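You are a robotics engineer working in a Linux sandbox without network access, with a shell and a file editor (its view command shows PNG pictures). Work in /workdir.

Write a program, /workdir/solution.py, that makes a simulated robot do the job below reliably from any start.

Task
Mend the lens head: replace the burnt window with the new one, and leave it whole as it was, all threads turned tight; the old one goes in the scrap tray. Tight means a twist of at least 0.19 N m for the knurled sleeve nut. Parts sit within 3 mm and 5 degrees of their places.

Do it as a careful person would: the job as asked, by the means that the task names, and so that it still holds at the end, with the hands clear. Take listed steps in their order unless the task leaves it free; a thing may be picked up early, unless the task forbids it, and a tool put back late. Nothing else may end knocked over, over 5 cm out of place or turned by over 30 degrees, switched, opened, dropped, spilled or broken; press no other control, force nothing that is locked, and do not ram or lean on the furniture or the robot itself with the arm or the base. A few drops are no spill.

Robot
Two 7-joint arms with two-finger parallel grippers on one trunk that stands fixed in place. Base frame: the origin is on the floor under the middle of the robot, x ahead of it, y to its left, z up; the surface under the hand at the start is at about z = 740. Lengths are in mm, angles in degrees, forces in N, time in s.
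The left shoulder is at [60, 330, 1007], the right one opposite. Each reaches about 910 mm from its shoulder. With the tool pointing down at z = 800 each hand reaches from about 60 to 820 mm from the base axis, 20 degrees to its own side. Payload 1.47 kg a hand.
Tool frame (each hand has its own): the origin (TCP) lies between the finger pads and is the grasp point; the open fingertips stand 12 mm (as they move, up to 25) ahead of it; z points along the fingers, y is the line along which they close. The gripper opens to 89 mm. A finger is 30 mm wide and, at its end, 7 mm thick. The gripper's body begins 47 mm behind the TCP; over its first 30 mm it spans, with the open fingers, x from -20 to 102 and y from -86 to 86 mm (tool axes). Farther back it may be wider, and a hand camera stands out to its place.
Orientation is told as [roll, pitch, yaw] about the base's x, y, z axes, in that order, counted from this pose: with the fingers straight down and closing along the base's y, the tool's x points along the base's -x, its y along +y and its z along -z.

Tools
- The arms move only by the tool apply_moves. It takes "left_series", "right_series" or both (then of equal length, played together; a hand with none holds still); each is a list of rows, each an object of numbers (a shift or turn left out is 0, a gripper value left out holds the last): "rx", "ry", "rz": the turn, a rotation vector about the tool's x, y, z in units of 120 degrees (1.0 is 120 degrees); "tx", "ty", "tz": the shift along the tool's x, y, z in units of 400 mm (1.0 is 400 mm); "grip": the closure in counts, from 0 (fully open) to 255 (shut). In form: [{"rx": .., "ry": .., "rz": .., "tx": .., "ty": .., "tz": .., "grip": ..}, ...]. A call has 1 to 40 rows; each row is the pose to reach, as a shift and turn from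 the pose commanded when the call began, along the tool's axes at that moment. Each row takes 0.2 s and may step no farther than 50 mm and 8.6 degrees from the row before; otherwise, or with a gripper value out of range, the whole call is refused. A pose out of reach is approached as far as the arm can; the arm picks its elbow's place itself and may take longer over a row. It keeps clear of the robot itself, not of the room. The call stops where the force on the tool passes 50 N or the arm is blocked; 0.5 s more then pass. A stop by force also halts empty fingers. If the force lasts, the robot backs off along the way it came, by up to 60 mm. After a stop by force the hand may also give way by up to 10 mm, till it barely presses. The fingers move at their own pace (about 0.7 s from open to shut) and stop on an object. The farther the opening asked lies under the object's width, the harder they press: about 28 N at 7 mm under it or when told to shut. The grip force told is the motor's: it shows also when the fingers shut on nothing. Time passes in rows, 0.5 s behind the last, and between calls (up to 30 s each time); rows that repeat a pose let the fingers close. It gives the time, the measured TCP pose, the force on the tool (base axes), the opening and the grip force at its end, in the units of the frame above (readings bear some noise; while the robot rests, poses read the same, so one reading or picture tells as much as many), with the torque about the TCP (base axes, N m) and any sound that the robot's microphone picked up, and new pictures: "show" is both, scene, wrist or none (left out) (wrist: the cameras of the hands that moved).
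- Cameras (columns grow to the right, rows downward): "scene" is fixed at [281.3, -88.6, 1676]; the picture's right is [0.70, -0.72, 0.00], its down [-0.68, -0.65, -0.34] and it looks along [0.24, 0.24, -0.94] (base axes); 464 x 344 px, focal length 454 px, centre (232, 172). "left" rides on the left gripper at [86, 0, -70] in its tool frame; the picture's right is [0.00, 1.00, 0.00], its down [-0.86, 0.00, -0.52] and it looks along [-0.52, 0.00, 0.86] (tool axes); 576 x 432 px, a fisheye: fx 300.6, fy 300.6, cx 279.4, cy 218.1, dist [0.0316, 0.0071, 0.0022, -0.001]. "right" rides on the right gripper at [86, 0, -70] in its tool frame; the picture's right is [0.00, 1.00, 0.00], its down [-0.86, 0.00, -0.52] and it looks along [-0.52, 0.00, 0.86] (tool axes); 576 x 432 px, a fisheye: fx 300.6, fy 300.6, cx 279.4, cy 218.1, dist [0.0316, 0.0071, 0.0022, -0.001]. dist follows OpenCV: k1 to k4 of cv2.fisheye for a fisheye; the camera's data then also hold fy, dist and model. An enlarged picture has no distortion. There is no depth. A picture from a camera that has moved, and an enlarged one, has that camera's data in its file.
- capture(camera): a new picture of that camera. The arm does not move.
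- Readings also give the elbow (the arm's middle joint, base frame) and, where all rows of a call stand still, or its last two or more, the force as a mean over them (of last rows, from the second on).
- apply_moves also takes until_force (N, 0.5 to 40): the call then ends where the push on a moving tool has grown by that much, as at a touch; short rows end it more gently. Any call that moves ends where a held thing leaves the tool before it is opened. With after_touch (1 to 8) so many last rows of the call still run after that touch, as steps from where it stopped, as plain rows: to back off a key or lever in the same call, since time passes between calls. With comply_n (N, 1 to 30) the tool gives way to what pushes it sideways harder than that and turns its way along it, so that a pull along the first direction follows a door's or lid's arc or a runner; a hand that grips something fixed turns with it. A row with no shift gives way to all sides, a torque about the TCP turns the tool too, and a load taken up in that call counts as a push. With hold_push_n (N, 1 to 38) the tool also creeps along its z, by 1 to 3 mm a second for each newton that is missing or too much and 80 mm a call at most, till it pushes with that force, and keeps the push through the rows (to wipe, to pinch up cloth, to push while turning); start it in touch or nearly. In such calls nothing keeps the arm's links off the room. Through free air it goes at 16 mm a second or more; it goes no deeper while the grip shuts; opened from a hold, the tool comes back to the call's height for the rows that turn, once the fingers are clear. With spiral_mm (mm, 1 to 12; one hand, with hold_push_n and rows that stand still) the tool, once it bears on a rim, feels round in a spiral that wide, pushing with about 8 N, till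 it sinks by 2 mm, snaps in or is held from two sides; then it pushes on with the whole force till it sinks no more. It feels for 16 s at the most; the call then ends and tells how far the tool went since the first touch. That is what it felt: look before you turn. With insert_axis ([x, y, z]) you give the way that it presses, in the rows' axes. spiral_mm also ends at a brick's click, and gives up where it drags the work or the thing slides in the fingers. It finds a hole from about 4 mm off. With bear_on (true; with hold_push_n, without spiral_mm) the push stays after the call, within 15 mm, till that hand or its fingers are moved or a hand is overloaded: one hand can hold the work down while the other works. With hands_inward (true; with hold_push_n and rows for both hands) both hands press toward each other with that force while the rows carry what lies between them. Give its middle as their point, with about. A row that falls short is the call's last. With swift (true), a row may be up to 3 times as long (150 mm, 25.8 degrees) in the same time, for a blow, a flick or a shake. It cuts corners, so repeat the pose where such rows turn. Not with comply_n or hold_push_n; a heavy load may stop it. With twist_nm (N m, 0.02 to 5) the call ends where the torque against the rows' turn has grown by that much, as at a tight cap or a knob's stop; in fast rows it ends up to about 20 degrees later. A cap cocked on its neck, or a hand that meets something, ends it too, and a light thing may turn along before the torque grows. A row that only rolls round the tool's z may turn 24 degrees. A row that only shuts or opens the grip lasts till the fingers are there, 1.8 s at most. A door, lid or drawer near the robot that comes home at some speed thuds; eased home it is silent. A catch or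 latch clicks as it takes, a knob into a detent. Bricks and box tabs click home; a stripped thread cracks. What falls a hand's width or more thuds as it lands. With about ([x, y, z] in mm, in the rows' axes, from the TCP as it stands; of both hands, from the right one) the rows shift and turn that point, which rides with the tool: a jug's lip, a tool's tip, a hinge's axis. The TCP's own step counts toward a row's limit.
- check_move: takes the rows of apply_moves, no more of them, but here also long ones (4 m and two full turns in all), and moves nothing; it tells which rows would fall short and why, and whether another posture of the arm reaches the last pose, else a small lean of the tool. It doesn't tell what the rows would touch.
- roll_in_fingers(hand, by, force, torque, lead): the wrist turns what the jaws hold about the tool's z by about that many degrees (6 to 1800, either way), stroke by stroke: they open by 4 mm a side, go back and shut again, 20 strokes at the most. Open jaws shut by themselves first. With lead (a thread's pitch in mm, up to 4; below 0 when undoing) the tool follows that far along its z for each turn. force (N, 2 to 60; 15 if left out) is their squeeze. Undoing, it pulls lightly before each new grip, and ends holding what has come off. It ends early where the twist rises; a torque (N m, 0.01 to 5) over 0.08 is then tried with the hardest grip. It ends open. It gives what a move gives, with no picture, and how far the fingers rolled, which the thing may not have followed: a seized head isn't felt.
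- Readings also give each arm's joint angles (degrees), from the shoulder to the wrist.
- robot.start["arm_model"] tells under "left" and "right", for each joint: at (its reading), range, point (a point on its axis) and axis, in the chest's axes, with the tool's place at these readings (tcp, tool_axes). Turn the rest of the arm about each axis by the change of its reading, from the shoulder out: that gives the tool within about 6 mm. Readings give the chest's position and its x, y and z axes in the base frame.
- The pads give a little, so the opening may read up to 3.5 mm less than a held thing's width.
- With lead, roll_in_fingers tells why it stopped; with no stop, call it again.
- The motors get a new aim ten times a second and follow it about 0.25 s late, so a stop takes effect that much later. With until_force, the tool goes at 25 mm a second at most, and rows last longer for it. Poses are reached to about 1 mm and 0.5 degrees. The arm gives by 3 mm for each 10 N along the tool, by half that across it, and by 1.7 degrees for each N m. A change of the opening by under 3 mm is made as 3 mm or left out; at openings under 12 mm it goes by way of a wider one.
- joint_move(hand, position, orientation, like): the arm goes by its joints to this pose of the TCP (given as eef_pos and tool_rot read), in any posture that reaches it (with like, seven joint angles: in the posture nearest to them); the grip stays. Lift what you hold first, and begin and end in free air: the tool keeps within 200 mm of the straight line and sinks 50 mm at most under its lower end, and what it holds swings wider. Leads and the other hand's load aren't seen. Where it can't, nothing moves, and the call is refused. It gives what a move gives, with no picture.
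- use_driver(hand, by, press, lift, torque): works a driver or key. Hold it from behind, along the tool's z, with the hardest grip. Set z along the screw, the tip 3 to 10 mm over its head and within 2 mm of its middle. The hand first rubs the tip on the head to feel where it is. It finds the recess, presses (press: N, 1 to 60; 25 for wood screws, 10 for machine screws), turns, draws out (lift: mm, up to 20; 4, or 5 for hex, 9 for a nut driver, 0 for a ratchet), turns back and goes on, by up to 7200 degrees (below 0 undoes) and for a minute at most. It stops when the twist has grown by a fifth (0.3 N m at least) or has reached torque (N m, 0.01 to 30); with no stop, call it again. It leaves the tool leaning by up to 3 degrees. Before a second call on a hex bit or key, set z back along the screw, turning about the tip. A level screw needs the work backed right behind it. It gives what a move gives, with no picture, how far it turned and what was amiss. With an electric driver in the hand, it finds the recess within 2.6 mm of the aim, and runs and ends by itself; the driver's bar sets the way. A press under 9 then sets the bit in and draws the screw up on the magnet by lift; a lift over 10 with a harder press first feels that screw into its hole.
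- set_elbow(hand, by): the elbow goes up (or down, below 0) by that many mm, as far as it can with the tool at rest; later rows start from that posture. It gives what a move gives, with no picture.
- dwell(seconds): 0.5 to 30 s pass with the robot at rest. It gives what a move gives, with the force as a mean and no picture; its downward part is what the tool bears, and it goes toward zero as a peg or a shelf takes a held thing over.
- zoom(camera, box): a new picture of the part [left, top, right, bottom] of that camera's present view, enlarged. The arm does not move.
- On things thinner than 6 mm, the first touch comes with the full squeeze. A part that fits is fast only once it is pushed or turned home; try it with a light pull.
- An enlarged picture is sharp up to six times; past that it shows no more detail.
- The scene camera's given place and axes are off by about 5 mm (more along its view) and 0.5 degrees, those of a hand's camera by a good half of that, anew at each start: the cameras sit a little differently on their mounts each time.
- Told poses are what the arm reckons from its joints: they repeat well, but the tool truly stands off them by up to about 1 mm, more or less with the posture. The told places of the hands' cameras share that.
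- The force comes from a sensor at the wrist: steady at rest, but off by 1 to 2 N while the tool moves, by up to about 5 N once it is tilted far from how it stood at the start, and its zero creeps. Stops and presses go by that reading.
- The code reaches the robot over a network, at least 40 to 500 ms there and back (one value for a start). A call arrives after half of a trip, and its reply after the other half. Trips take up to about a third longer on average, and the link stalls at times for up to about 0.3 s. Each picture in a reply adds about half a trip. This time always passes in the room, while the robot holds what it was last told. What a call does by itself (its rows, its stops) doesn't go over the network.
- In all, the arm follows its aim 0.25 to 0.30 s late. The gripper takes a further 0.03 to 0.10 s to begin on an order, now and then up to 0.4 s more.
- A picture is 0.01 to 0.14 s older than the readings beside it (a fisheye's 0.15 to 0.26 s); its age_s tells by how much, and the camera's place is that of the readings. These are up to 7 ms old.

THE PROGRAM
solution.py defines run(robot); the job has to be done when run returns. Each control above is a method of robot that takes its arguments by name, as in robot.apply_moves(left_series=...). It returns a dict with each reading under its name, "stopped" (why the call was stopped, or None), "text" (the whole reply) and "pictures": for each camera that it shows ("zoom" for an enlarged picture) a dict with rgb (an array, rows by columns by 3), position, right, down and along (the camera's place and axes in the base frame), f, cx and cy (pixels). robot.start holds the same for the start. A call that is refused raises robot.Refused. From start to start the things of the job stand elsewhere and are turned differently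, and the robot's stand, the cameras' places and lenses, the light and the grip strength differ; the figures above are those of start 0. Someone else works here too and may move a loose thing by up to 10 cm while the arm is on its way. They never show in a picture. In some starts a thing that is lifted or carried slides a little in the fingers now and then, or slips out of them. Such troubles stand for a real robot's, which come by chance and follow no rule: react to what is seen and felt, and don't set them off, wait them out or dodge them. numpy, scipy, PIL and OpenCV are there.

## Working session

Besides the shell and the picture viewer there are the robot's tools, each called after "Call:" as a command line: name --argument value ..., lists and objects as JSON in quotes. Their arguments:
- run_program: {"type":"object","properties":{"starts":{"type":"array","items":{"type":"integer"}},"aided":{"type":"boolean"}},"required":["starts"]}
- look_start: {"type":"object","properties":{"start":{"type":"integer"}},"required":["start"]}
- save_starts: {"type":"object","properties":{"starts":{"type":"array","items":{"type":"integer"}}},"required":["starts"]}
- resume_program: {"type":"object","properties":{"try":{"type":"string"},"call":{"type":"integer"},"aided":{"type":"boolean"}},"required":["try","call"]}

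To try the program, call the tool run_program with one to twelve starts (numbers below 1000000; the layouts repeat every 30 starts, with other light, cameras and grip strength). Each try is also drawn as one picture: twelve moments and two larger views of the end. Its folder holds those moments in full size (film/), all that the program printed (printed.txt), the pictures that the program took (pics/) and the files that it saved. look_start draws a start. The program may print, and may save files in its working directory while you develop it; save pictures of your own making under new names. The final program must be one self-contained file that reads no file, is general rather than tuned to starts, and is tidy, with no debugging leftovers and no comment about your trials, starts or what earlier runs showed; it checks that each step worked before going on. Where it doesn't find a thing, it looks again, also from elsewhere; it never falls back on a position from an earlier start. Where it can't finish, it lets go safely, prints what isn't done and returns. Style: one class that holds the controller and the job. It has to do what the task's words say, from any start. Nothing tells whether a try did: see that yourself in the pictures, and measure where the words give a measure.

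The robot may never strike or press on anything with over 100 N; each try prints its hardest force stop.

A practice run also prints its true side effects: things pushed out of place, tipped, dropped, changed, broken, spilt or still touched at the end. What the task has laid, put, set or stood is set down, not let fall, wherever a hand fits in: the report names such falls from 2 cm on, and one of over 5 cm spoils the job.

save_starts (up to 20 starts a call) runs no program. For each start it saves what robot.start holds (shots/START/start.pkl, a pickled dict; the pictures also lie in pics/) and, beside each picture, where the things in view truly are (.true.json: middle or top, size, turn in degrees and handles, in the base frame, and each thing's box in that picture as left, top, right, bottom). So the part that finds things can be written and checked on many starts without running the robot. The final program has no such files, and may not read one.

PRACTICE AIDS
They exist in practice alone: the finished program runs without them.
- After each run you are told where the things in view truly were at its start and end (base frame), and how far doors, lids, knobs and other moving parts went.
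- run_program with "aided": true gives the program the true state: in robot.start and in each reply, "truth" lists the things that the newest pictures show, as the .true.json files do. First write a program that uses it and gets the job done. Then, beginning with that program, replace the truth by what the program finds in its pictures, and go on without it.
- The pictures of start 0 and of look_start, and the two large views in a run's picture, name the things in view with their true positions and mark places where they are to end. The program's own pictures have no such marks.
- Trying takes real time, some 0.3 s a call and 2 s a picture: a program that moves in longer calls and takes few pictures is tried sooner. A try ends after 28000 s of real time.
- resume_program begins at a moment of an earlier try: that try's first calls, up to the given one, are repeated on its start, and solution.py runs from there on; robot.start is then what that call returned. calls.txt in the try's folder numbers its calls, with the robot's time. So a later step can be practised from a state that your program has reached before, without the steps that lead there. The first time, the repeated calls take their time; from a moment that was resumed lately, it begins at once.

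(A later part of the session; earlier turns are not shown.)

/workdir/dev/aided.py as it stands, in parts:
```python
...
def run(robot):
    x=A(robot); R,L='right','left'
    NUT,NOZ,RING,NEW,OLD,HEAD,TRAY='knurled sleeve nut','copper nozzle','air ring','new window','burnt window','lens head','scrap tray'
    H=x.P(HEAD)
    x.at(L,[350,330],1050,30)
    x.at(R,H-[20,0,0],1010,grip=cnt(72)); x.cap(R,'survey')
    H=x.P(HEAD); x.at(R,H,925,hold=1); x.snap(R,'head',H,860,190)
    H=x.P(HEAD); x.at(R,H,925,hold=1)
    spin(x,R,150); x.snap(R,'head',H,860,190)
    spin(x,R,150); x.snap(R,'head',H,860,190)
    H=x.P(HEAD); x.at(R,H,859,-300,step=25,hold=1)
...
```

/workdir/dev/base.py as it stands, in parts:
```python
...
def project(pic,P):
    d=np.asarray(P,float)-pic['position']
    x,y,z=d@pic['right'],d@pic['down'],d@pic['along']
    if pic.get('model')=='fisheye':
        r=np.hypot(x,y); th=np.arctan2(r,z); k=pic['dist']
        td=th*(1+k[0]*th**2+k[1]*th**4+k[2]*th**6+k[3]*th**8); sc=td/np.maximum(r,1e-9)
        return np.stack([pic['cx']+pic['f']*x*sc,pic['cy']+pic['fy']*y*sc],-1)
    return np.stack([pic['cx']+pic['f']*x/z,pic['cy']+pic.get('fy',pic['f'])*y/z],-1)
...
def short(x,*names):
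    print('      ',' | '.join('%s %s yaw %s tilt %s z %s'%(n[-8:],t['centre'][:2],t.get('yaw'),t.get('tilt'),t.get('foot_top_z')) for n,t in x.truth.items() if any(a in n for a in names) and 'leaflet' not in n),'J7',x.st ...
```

View /tmp/m3.png

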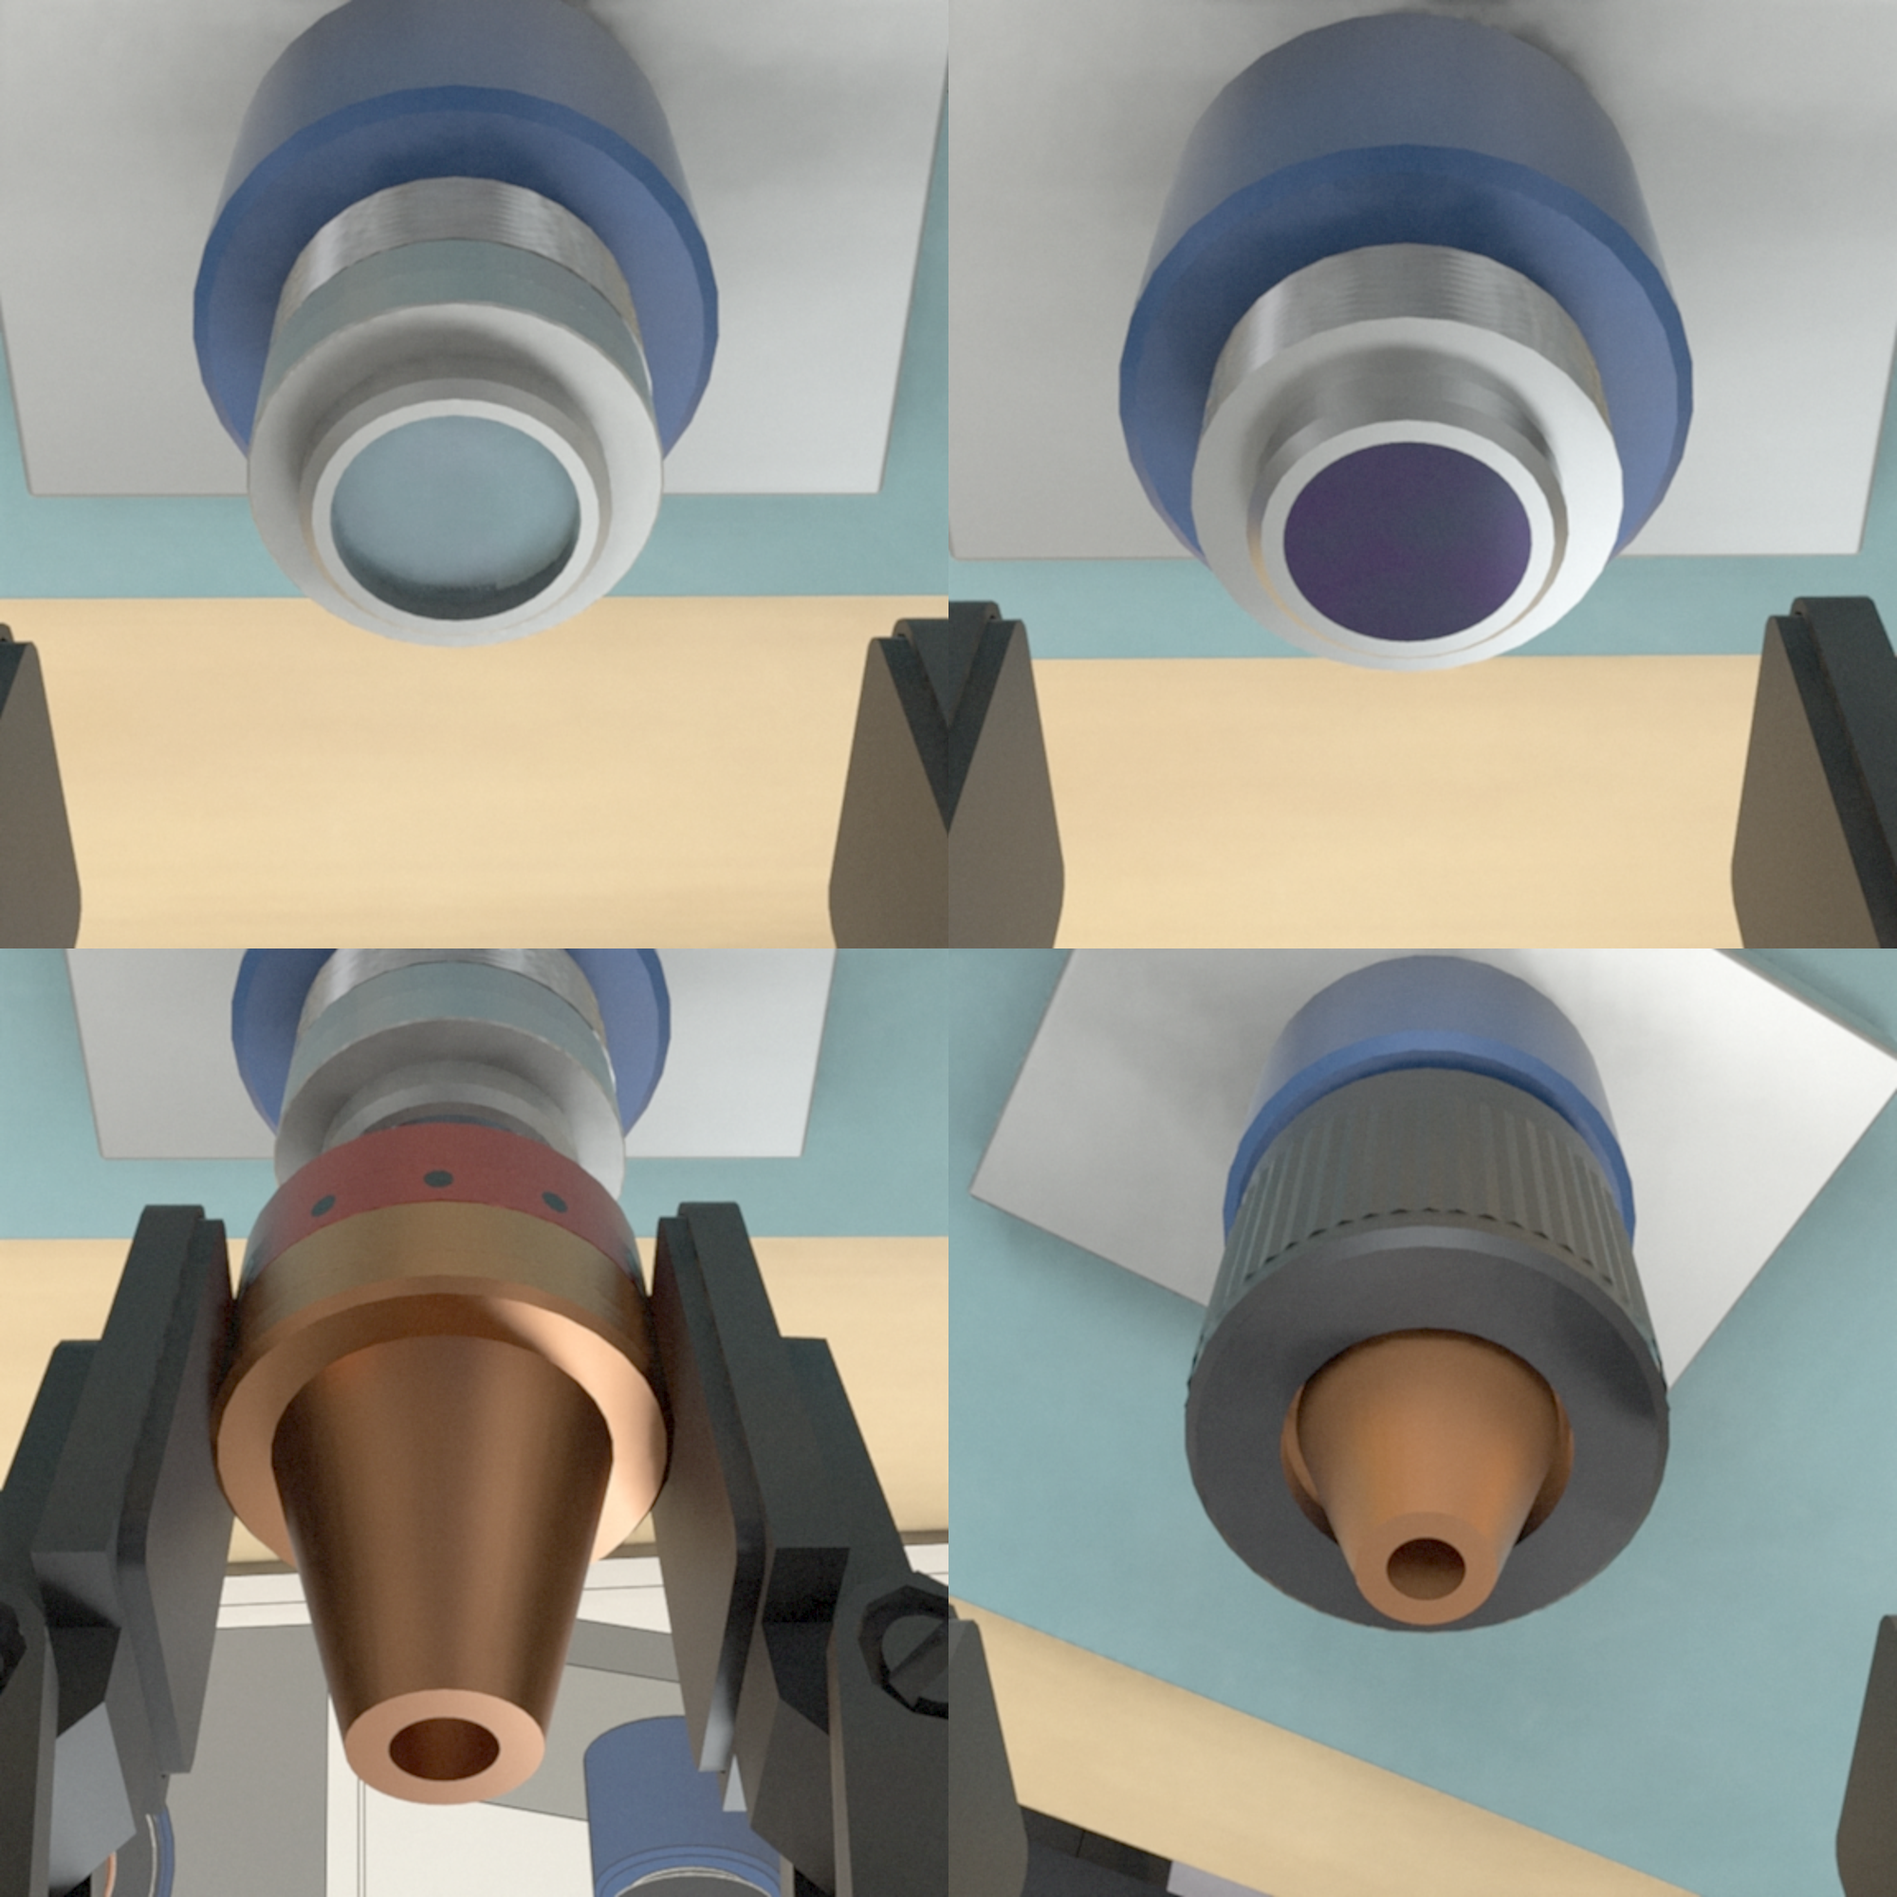

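```bash
cd /workdir; cat > dev/core0.py <<'E'
import numpy as np, cv2, pickle, glob
from scipy.spatial.transform import Rotation as Rot
np.set_printoptions(precision=2, suppress=True, linewidth=200)
UP=np.array([0,0,1.])
OUT={
 'head':[(0,15),(30,15),(30,57),(28.5,58.5),(21,58.5),(21,73),(15,73),(15,77.5),(13.7,79),(11.7,79),(0,79)],
 'win':[(15.7,0),(20.5,0),(20.5,13),(15,13),(15,17.5),(13.7,19),(12,19),(12,13),(0,13),(0,7),(15.7,7)],
 'ring':[(15.7,0),(20.5,0),(20.5,12),(15,12),(15,16.5),(13.7,18),(12,18),(12,7),(15.7,7)],
 'noz':[(15.7,0),(20.5,0),(20.5,9),(19.5,10),(14.5,10),(6.5,36),(3.5,36),(3.5,7),(15.7,7)],
 'nut':[(22,0),(26.5,0),(26.5,49),(25,51),(16,51),(16,46),(22,46)],
}
def project(pic,P):
    d=np.asarray(P,float)-pic['position']
    x,y,z=d@pic['right'],d@pic['down'],d@pic['along']
    if pic.get('model')=='fisheye':
        r=np.hypot(x,y); th=np.arctan2(r,z); k=pic['dist']
        td=th*(1+k[0]*th**2+k[1]*th**4+k[2]*th**6+k[3]*th**8); sc=td/np.maximum(r,1e-9)
        return np.stack([pic['cx']+pic['f']*x*sc,pic['cy']+pic['fy']*y*sc],-1)
    return np.stack([pic['cx']+pic['f']*x/z,pic['cy']+pic.get('fy',pic['f'])*y/z],-1)
def grads(pic,s=1.2):
    L=cv2.GaussianBlur(np.log(pic['rgb'].astype(np.float32)+25),(0,0),s)
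    return cv2.Sobel(L,cv2.CV_32F,1,0)/8, cv2.Sobel(L,cv2.CV_32F,0,1)/8
def samp(img,uv):
    sh=uv.shape[:-1]; m=uv.reshape(-1,2).astype(np.float32); n=len(m); w=1024
    m=np.vstack([m,np.zeros((-n%w,2),np.float32)]).reshape(-1,w,2)
    return cv2.remap(img,m,None,cv2.INTER_LINEAR).reshape(-1,3)[:n].reshape(sh+(3,))
def circ_score(pic,G,c,r,z,ph):
    # r,z arrays
    r=r[...,None]; z=z[...,None]
    def pts(ph): return np.stack(np.broadcast_arrays(c[0]+r*np.cos(ph),c[1]+r*np.sin(ph),c[2]+z+0*ph),-1)
    uv=project(pic,pts(ph)); t=project(pic,pts(ph+0.01))-uv; t/=np.linalg.norm(t,axis=-1,keepdims=True)+1e-9
    gx,gy=samp(G[0],uv),samp(G[1],uv)
    gn=np.linalg.norm(gx*t[...,1:2]-gy*t[...,0:1],axis=-1); gt=np.linalg.norm(gx*t[...,0:1]+gy*t[...,1:2],axis=-1)
    e=np.maximum(gn-2*gt,0)
    return (e/(e+0.03)).mean(-1)
E
cat > dev/hough.py <<'E'
import sys; sys.path.insert(0,'dev')
from core0 import *
from scipy.optimize import minimize
import matplotlib; matplotlib.use('Agg'); import matplotlib.pyplot as plt
# anchor circles with known size fix the pose; the map then shows the others
CASES={
 'win':(glob.glob('runs/0*/*_new_right_z.pkl')+glob.glob('runs/0*/*trayed_left_z.pkl'),None,[(20.5,0,0),(20.5,13,1),(12,19,1),(13.7,19,1)],(-3,22)),
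 'winon':(glob.glob('runs/0*/*_new_on_right_z.pkl')+glob.glob('runs/0*/*burnt_left_z.pkl'),'lens head',[(20.5,73,0),(20.5,86,1),(12,92,1),(13.7,92,1)],(5,95)),
 'pair':(glob.glob('runs/0*/*_air_right_z.pkl'),'air ring',[(20.5,0,0),(20.5,12,0),(6.5,48,1),(3.5,48,1)],(-3,52)),
 'nut':(glob.glob('runs/0*/*_nut_right_z.pkl'),'knurled sleeve nut',[(26.5,0,0),(16,51,1),(26.5,49,1)],(-3,54)),
}
fig,ax=plt.subplots(1,4,figsize=(20,16))
for a,(name,(fs,tn,anch,zr)) in zip(ax,CASES.items()):
    acc=0;n=0
    for f in fs:
        p,st,tr=pickle.load(open(f,'rb'))
        t=tr[tn or ('new window' if '_new_' in f else 'burnt window')]
        c0=np.array(t['centre'][:2]+[t['foot_top_z'][0]]); ph0=np.arctan2(*(p['position']-c0)[1::-1])
        near=ph0+np.linspace(-1.35,1.35,40); full=np.linspace(0,2*np.pi,80,endpoint=False)
        def sc(c,G): return -sum(circ_score(p,G,c,np.array([r]),np.array([z]),full if fl else near)[0]*(1+fl) for r,z,fl in anch)
        G=grads(p,2.5)
        best=min((sc(c0+[i,j,0],G),i,j) for i in np.arange(-6,6.1,.75) for j in np.arange(-5,5.1,.75)); c=c0+[best[1],best[2],0]
        G=grads(p,1.2)
        for _ in range(2): r=minimize(sc,c,args=(G,),method='Nelder-Mead',options=dict(initial_simplex=c+np.vstack([np.zeros(3),np.eye(3)*.7]),xatol=.02)); c=r.x
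        rr,zz=np.meshgrid(np.arange(1,33,.1),np.arange(zr[0],zr[1],.2))
        acc=acc+circ_score(p,G,c,rr,zz,near); n+=1
        if n<4: print(name,c-c0,r.fun)
    acc/=n
    a.imshow(acc,origin='lower',extent=(1-.05,33-.05,zr[0]-.1,zr[1]-.1)); a.set_title(name)
    mx=cv2.dilate(acc.astype(np.float32),np.ones((7,9)))
    print(name,[(round(rr[i,j],1),round(zz[i,j],1),round(float(acc[i,j]),2)) for i,j in zip(*np.nonzero((acc>=mx-1e-7)&(acc>0.24)))])
plt.tight_layout(); plt.savefig('/tmp/h.png',dpi=70)
E
time python dev/hough.py | sed 's/np.float64//g'
```

```text
Traceback (most recent call last):
  File "/workdir/dev/hough.py", line 4, in <module>
    import matplotlib; matplotlib.use('Agg'); import matplotlib.pyplot as plt
    ^^^^^^^^^^^^^^^^^
ModuleNotFoundError: No module named 'matplotlib'

real	0m0.570s
user	0m0.534s
sys	0m0.104s
```

```bash
cd /workdir; python - <<'E'
s=open('dev/hough.py').read()
s=s.replace("import matplotlib; matplotlib.use('Agg'); import matplotlib.pyplot as plt\n","")
s=s.replace("fig,ax=plt.subplots(1,4,figsize=(20,16))\nfor a,(name,(fs,tn,anch,zr)) in zip(ax,CASES.items()):","ims=[]\nfor name,(fs,tn,anch,zr) in CASES.items():")
s=s.replace("    a.imshow(acc,origin='lower',extent=(1-.05,33-.05,zr[0]-.1,zr[1]-.1)); a.set_title(name)\n","    im=cv2.resize((np.clip(acc/0.6,0,1)*255).astype(np.uint8)[::-1],None,fx=1,fy=2); ims.append(np.pad(im,((1000-im.shape[0],0),(0,10))))\n")
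s=s.replace("plt.tight_layout(); plt.savefig('/tmp/h.png',dpi=70)","cv2.imwrite('/tmp/h.png',cv2.applyColorMap(np.hstack(ims),cv2.COLORMAP_VIRIDIS))")
open('dev/hough.py','w').write(s)
E
time python dev/hough.py | sed 's/np.float64//g'
```

```text
win [-3.13  1.22  0.68] -2.4255699192620432
win [ 2.12 -2.21  0.56] -4.495866936263444
win [-1.49  0.83  1.59] -4.029141204053823
win [((20.6), (0.2), 0.47), ((15.6), (6.8), 0.24), ((20.5), (12.6), 0.69), ((15.2), (13.2), 0.5), ((11.3), (14.0), 0.31), ((4.0), (16.4), 0.4), ((15.0), (17.6), 0.68), ((13.6), (19.0), 0.54), ((12.1), (19.4), 0.62)]
winon [ 3.35 -0.8   0.19] -5.060882990175779
winon [ 3.9  -3.78 -3.65] -5.141535418636767
winon [-0.55 -1.68 -2.41] -4.979997305521966
winon [((30.1), (14.8), 0.27), ((30.1), (55.4), 0.51), ((20.5), (57.4), 0.64), ((28.3), (58.6), 0.34), ((4.8), (60.8), 0.25), ((29.7), (62.4), 0.28), ((13.1), (71.2), 0.3), ((26.7), (72.6), 0.25), ((20.6), (73.0), 0.52), ((13.3), (77.0), 0.36), ((13.8), (78.0), 0.36), ((16.6), (78.0), 0.35), ((17.0), (83.8), 0.31), ((20.2), (85.2), 0.63), ((15.1), (86.0), 0.48), ((18.6), (87.0), 0.33), ((11.4), (88.0), 0.5), ((4.0), (89.4), 0.37), ((15.0), (90.4), 0.66), ((20.4), (90.6), 0.3), ((13.7), (92.0), 0.77), ((12.1), (92.4), 0.78), ((19.5), (94.0), 0.25)]
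pair [ 1.29 -0.4   1.83] -3.839803379058018
pair [-1.54 -3.75  3.16] -3.8935203543808763
pair [-1.48 -2.03 -0.06] -3.573632366682875
pair [((20.3), (0.2), 0.5), ((18.5), (1.2), 0.25), ((19.4), (3.8), 0.26), ((20.4), (7.0), 0.26), ((14.4), (10.0), 0.24), ((19.7), (10.4), 0.34), ((13.6), (11.6), 0.25), ((20.5), (12.2), 0.34), ((14.2), (12.8), 0.25), ((15.2), (14.6), 0.24), ((19.1), (19.0), 0.41), ((20.3), (21.6), 0.49), ((19.2), (22.6), 0.58), ((15.0), (23.0), 0.43), ((14.2), (24.6), 0.26), ((15.0), (25.8), 0.28), ((3.6), (47.8), 0.92), ((6.7), (47.8), 0.83)]
nut [ 0.74 -0.9   2.39] -3.98473623055549
nut [ 1.61 -3.41 -0.79] -4.006219762228245
nut [-2.89 -2.03  0.77] -3.9768347279130047
nut [((26.4), (-0.6), 0.66), ((27.2), (12.4), 0.31), ((2.4), (26.6), 0.3), ((16.8), (27.8), 0.24), ((18.1), (30.6), 0.25), ((19.0), (32.4), 0.26), ((17.6), (34.4), 0.24), ((7.3), (34.6), 0.36), ((20.4), (35.6), 0.28), ((18.4), (36.0), 0.24), ((21.0), (36.8), 0.28), ((24.9), (40.2), 0.27), ((26.2), (43.0), 0.28), ((27.4), (43.2), 0.26), ((26.1), (45.2), 0.35), ((24.9), (45.4), 0.39), ((27.3), (45.8), 0.41), ((26.6), (49.4), 0.59), ((15.9), (51.0), 0.79), ((25.2), (51.0), 0.64), ((26.3), (53.8), 0.49)]
real	1m3.507s
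user	0m54.827s
sys	0m10.606s
```

View /tmp/h.png

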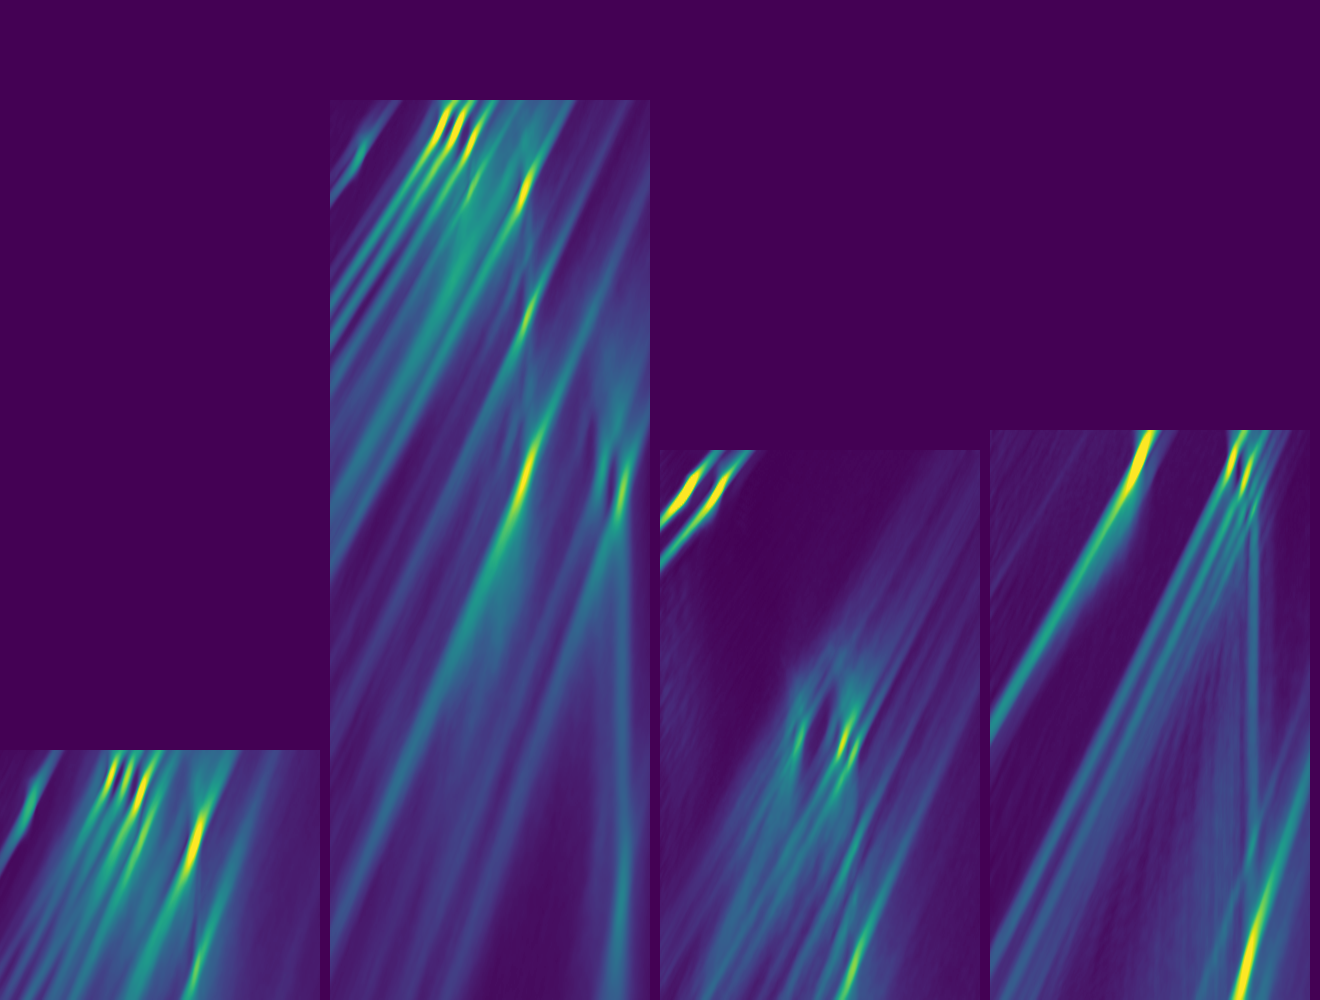

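```bash
cd /workdir; python - <<'E'
import pickle, numpy as np
s=pickle.load(open('shots/1/start.pkl','rb'))
print([k for k in s])
for h in('left','right'):
    m=s['arm_model'][h]
    print(h,m)
print(s['text'][:1500])
for i in range(10):
    s=pickle.load(open('shots/%d/start.pkl'%i,'rb')); print(i,s['left_eef_pos'],s['left_tool_rot'],s['right_eef_pos'],s['right_tool_rot'],s['chest position'],s['right_joint angles'][6],s['left_joint angles'][6])
print({k:v for k,v in s['pictures']['right'].items() if k!='rgb'})
E
grep -m3 -n "allow" runs/00[2-8]*/printed.txt | head; head -c 1500 runs/010_start0/calls.txt; tail -n 12 runs/010_start0/printed.txt | cut -c1-400; tail -n 14 runs/010_start5/printed.txt | cut -c1-300
```

```text
['stopped', 'text', 'time_s', 'left_eef_pos', 'left_tool_rot', 'left_ft_force', 'left_ft_torque', 'left_finger_gap', 'left_finger_force', 'left_joint angles', 'left_elbow', 'right_eef_pos', 'right_tool_rot', 'right_ft_force', 'right_ft_torque', 'right_finger_gap', 'right_finger_force', 'right_joint angles', 'right_elbow', 'chest position', 'chest axes', 'pictures', 'arm_model']
left {'at': [80.84, -44.9, -46.85, 127.54, -31.17, 87.22, -134.46], 'range': [[-175.0, 175.0], [-116.0, 118.0], [-175.0, 175.0], [-3.0, 181.0], [-175.0, 175.0], [-95.0, 178.0], [-175.0, 175.0]], 'point': [[60.0, 330.0, 0.0], [60.0, 330.0, 0.0], [27.1, 534.2, 207.5], [68.9, 515.2, 232.9], [339.7, 297.2, 282.5], [339.7, 297.2, 282.5], [393.2, 243.2, 185.5]], 'axis': [[0.0, 0.0, -1.0], [0.9872, 0.1592, 0.0], [0.1124, -0.6969, -0.7083], [0.5929, 0.619, -0.515], [-0.7008, 0.7117, 0.0487], [0.7127, 0.7015, 0.0023], [-0.0015, -0.0017, 1.0]], 'slides': [False, False, False, False, False, False, False], 'tcp': [393.4, 243.4, 35.7], 'tool_axes': [[-1.0, -0.0015, -0.0015], [-0.0015, 1.0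, 0.0017], [0.0015, 0.0017, -1.0]]}
right {'at': [54.24, -19.9, -16.24, 113.29, -5.47, 85.78, -140.81], 'range': [[-175.0, 175.0], [-116.0, 118.0], [-175.0, 175.0], [-3.0, 181.0], [-175.0, 175.0], [-95.0, 178.0], [-175.0, 175.0]], 'point': [[60.0, -330.0, 0.0], [60.0, -330.0, 0.0], [1.7, -410.9, 275.5], [41.3, -381.0, 292.7], [314.6, -166.8, 345.1], [314.6, -166.8, 345.1], [373.5, -118.5, 248.2]], 'axis': [[0.0, 0.0, 1.0], [-0.8115, 0.5843, 0.0], [-0.1989, -0.2762, 0.9403], [-0.6255, 0.7744, 0.0952], [0.7716, 0.6321, -0.0717], [-0.6337, 0.7736, 0.0002], [0.0014, 0.0013, -1.0]], 'slides': [False, False, False, False, False, False, False], 'tcp': [373.7, -118.3, 98.4], 'tool_axes': [[-1.0, -0.0022, -0.0014], [-0.0022, 1.0, 0.0013], [0.0014, 0.0013, -1.0]]}
time_s: 0.0
left_eef_pos: [393.3, 243.6, 1042.9]
left_tool_rot: [0.1, -0.1, 0.1]
left_ft_force: [0.0, 0.0, 0.0]
left_ft_torque: [0.0, 0.0, 0.0]
left_finger_gap: 88.8
left_finger_force: 0.0
left_joint angles: [80.8, -44.9, -46.9, 127.5, -31.2, 87.2, -134.5]
left_elbow: [69.1, 515.0, 1240.1]
right_eef_pos: [373.6, -118.0, 1105.4]
right_tool_rot: [0.1, -0.1, 0.1]
right_ft_force: [0.0, 0.0, 0.0]
right_ft_torque: [0.0, 0.0, 0.0]
right_finger_gap: 88.8
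right_finger_force: 0.0
right_joint angles: [54.2, -19.9, -16.2, 113.3, -5.5, 85.8, -140.8]
right_elbow: [40.9, -380.8, 1299.8]
chest position: [-0.0, 0.1, 1007.0]
chest axes: [[1.0, 0.0004, 0.0], [-0.0004, 1.0, 0.0], [0.0, 0.0, 1.0]]
0 [358.5, 158.1, 1105.6] [0.0, -0.1, 0.0] [425.5, -180.6, 1058.7] [0.0, 0.1, -0.1] [0.1, -0.1, 1006.9] -139.1 -138.9
1 [393.3, 243.6, 1042.9] [0.1, -0.1, 0.1] [373.6, -118.0, 1105.4] [0.1, -0.1, 0.1] [-0.0, 0.1, 1007.0] -140.8 -134.5
2 [383.1, 82.3, 1130.0] [0.0, 0.0, 0.0] [377.5, -267.3, 1085.4] [0.1, 0.0, 0.0] [-0.1, 0.1, 1006.9] -139.2 -141.7
3 [404.6, 224.9, 1101.7] [0.0, -0.1, 0.1] [437.5, -151.7, 1032.6] [0.0, 0.0, 0.1] [0.1, -0.1, 1006.7] -140.7 -135.7
4 [331.8, 207.7, 1122.5] [0.1, 0.1, 0.1] [365.8, -140.3, 1090.5] [-0.1, 0.1, 0.0] [0.0, 0.0, 1006.9] -139.5 -142.5
5 [336.0, 201.0, 1130.9] [0.1, 0.0, 0.0] [377.8, -103.1, 1073.3] [0.0, 0.0, 0.0] [0.0, 0.0, 1007.1] -141.7 -138.0
6 [428.3, 175.0, 1040.8] [0.0, 0.0, 0.0] [435.7, -253.3, 1045.6] [0.0, 0.0, 0.0] [-0.0, 0.1, 1007.2] -135.6 -153.5
7 [379.8, 94.8, 1078.1] [0.0, 0.0, 0.1] [360.5, -289.8, 1095.2] [0.0, 0.0, 0.1] [-0.0, 0.0, 1006.9] -138.2 -143.2
8 [375.1, 112.8, 1120.9] [0.0, 0.0, 0.0] [379.5, -265.2, 1100.5] [0.0, 0.0, 0.0] [-0.0, 0.0, 1006.8] -139.4 -144.2
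9 [422.4, 188.9, 1084.7] [0.0, 0.0, 0.0] [369.1, -130.9, 1118.1] [0.0, -0.1, 0.0] [-0.1, -0.0, 1007.0] -140.1 -154.6
{'position': array([ 282.1, -132. , 1188. ]), 'right': array([-0.0018,  1.    ,  0.0011]), 'down': array([0.8544, 0.001 , 0.5196]), 'along': array([ 0.5196,  0.0019, -0.8544]), 'f': 300.6, 'cx': 279.4, 'cy': 218.1, 'fy': 300.6, 'dist': array([ 0.0316,  0.0071,  0.0022, -0.001 ]), 'model': 'fisheye', 'age_s': 0.208}
runs/004_start1/printed.txt:8:      ["left joints allow a turn about the tool's z of: [80.0, -360.0]"]
runs/004_start1/printed.txt:10:      ["right joints allow a turn about the tool's z of: [350.0, -30.0]"]
runs/004_start1/printed.txt:12:      ["right joints allow a turn about the tool's z of: [350.0, -30.0]"]
runs/005_start1/printed.txt:2:      ["left joints allow a turn about the tool's z of: [80.0, -360.0]"]
runs/005_start1/printed.txt:4:      ["right joints allow a turn about the tool's z of: [330.0, -30.0]"]
runs/005_start1/printed.txt:6:      ["right joints allow a turn about the tool's z of: [360.0, -20.0]"]
1 1.7 s apply_moves
2 4.4 s apply_moves
3 4.6 s capture
4 7.0 s apply_moves
5 7.3 s capture
6 7.9 s zoom
7 9.3 s apply_moves
8 11.5 s apply_moves
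9 11.7 s capture
10 12.2 s zoom
11 14.8 s apply_moves
12 15.0 s capture
13 15.5 s zoom
14 17.4 s apply_moves
15 21.4 s apply_moves
16 28.7 s apply_moves
17 35.9 s apply_moves
18 43.0 s apply_moves
19 50.2 s apply_moves
20 51.6 s apply_moves
21 53.1 s apply_moves
22 53.4 s capture
23 53.9 s zoom
24 55.5 s apply_moves
25 56.9 s apply_moves
26 58.6 s apply_moves
27 59.7 s apply_moves
28 61.3 s apply_moves
29 62.8 s apply_moves
30 63.0 s capture
31 63.5 s zoom
32 65.4 s apply_moves
33 67.3 s apply_moves
34 68.7 s apply_moves
35 68.9 s capture
36 69.3 s zoom
37 71.2 s apply_moves
38 72.7 s apply_moves
39 74.2 s apply_moves
40 75.5 s apply_moves
41 77.1 s apply_moves
42 79.9 s apply_moves
43 83.2 s apply_moves
44 84.4 s apply_moves
45 84.6 s capture
46 85.1 s zoom
47 87.5 s apply_moves
48 89.4 s apply_moves
49 91.0 s apply_moves
50 91.2 s capture
51 91.7 s zoom
52 94.0 s apply_moves
53 94.2 s capture
54 94.7 s zoom
55 96.5 s apply_moves
56 98.3 s apply_moves
57 99.4 s apply_moves
58 100.6 s apply_moves
59 100.8 s capture
60 101.2 s zoom
61 103.7 s apply_moves
62 105.3 s apply_moves
63 106.7 s apply_moves
64 106.9 s capture
65 107.4 s zoom
66 108.8 s apply_moves
67 110.2 s apply_moves
68 112.1 s apply_moves
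69 113.5 s apply_moves
70 115.4 s apply_moves
71 115.6 s capture
72 116.1 s zoom
73 117.6 s apply_moves
74 119.9 s apply_moves
75 121.158.1 at r [516.8, 30.1, 939.3] [-0.1, -0.1, -0.1] F [-0.6, -0.1, 0.4] Tz 0.0 g 0.0 21.5 J7 -158.8  
LOST
   TRUTH {'name': 'new window', 'centre': [517.0, 30.0, 834.0], 'size': [41.0, 41.0, 19.0], 'yaw': -73.0, 'tilt': 0, 'foot_top_z': [825.0, 844.0]}
   TRUTH {'name': 'copper nozzle', 'centre': [517.0, 30.0, 868.0], 'size': [41.0, 41.0, 36.0], 'yaw': -90.0, 'tilt': 0, 'foot_top_z': [850.0, 886.0]}
   TRUTH {'name': 'knurled sleeve nut', 'centre': [409.0, -85.0, 779.0], 'size': [54.0, 54.0, 51.0], 'yaw': -4.0, 'tilt': 90, 'foot_top_z': [744.0, 814.0]}
   TRUTH {'name': 'lens head', 'centre': [517.0, 30.0, 791.0], 'size': [130.0, 100.0, 79.0], 'yaw': -90.0, 'tilt': 0, 'foot_top_z': [752.0, 831.0]}
   TRUTH {'name': 'teal kit board', 'centre': [482.0, 30.0, 746.0], 'size': [640.0, 235.0, 12.0], 'yaw': -90.0, 'tilt': 0, 'foot_top_z': [740.0, 752.0]}
   TRUTH {'name': 'scrap tray', 'centre': [527.0, 275.0, 766.0], 'size': [110.0, 100.0, 28.0], 'yaw': -90.0, 'tilt': 0, 'foot_top_z': [752.0, 780.0]}
   TRUTH {'name': 'lens head leaflet', 'centre': [808.0, 2.0, 873.0], 'size': [420.0, 193.0, 265.0], 'yaw': -98.0, 'tilt': 0, 'foot_top_z': [740.0, 1005.0]}
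   TRUTH {'name': 'air ring', 'centre': [517.0, 30.0, 847.0], 'size': [41.0, 41.0, 18.0], 'yaw': -90.0, 'tilt': 0, 'foot_top_z': [838.0, 856.0]}
   TRUTH {'name': 'burnt window', 'centre': [528.0, 276.0, 765.0], 'size': [41.0, 41.0, 19.0], 'yaw': -90.0, 'tilt': 0, 'foot_top_z': [756.0, 775.0]}
   TRUTH {'name': 'blue t-shirt', 'centre': [693.0, -471.0, 786.0], 'corners': [[576.0, -517.0, 750.0], [779.0, -559.0, 808.0], [795.0, -376.0, 755.0], [599.0, -391.0, 745.0]], 'top_z': 881.0, 'own_corners': [[736.0, -373.0, 742.0], [718.0, -405.0, 741.0], [654.0, -374.0, 771.0], [668.0, -375.0, 744.0]], 'lies_open': 0.12, 'neck': [672.0, -529.0, 819.0]}
111.0 grip 255 r [372.4, -125.3, 779.1] [-0.2, 0.2, -29.8] F [0.1, -0.2, 0.4] Tz 0.0 g 40.3 27.9 J7 -116.8  
112.5 at r [372.6, -126.1, 872.9] [0.3, 0.0, -29.8] F [0.2, 0.0, 0.2] Tz 0.0 g 10.4 2.7 J7 -118.0 ['stopped in row 3 (right hand): the held thing left the tool;'] new window [370, -141, 761] t0
114.3 at r [416.8, 30.4, 872.3] [-0.2, 0.2, 0.1] F [0.2, -0.3, 0.0] Tz 0.0 g 0.0 21.6 J7 -132.5  
LOST
   TRUTH {'name': 'new window', 'centre': [370.0, -141.0, 761.0], 'size': [41.0, 41.0, 19.0], 'yaw': -136.0, 'tilt': 0, 'foot_top_z': [752.0, 771.0]}
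   TRUTH {'name': 'copper nozzle', 'centre': [313.0, 100.0, 782.0], 'size': [41.0, 41.0, 36.0], 'yaw': -90.0, 'tilt': 0, 'foot_top_z': [764.0, 800.0]}
   TRUTH {'name': 'knurled sleeve nut', 'centre': [312.0, -30.0, 777.0], 'size': [54.0, 54.0, 51.0], 'yaw': -28.0, 'tilt': 0, 'foot_top_z': [752.0, 803.0]}
   TRUTH {'name': 'lens head', 'centre': [417.0, 30.0, 791.0], 'size': [130.0, 100.0, 79.0], 'yaw': -90.0, 'tilt': 0, 'foot_top_z': [752.0, 831.0]}
   TRUTH {'name': 'teal kit board', 'centre': [382.0, 30.0, 746.0], 'size': [640.0, 235.0, 12.0], 'yaw': -90.0, 'tilt': 0, 'foot_top_z': [740.0, 752.0]}
   TRUTH {'name': 'scrap tray', 'centre': [427.0, 275.0, 766.0], 'size': [110.0, 100.0, 28.0], 'yaw': -90.0, 'tilt': 0, 'foot_top_z': [752.0, 780.0]}
   TRUTH {'name': 'lens head leaflet', 'centre': [654.0, 32.0, 873.0], 'size': [420.0, 193.0, 265.0], 'yaw': -100.0, 'tilt': 0, 'foot_top_z': [740.0, 1005.0]}
   TRUTH {'name': 'air ring', 'centre': [313.0, 100.0, 761.0], 'size': [41.0, 41.0, 18.0], 'yaw': -90.0, 'tilt': 0, 'foot_top_z': [752.0, 770.0]}
   TRUTH {'name': 'burnt window', 'centre': [428.0, 275.0, 765.0], 'size': [41.0, 41.0, 19.0], 'yaw': -90.0, 'tilt': 0, 'foot_top_z': [756.0, 775.0]}
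   TRUTH {'name': 'blue t-shirt', 'centre': [593.0, -471.0, 786.0], 'corners': [[476.0, -517.0, 750.0], [679.0, -559.0, 808.0], [695.0, -376.0, 755.0], [499.0, -391.0, 745.0]], 'top_z': 881.0, 'own_corners': [[636.0, -373.0, 742.0], [618.0, -405.0, 741.0], [554.0, -374.0, 771.0], [568.0, -375.0, 744
```

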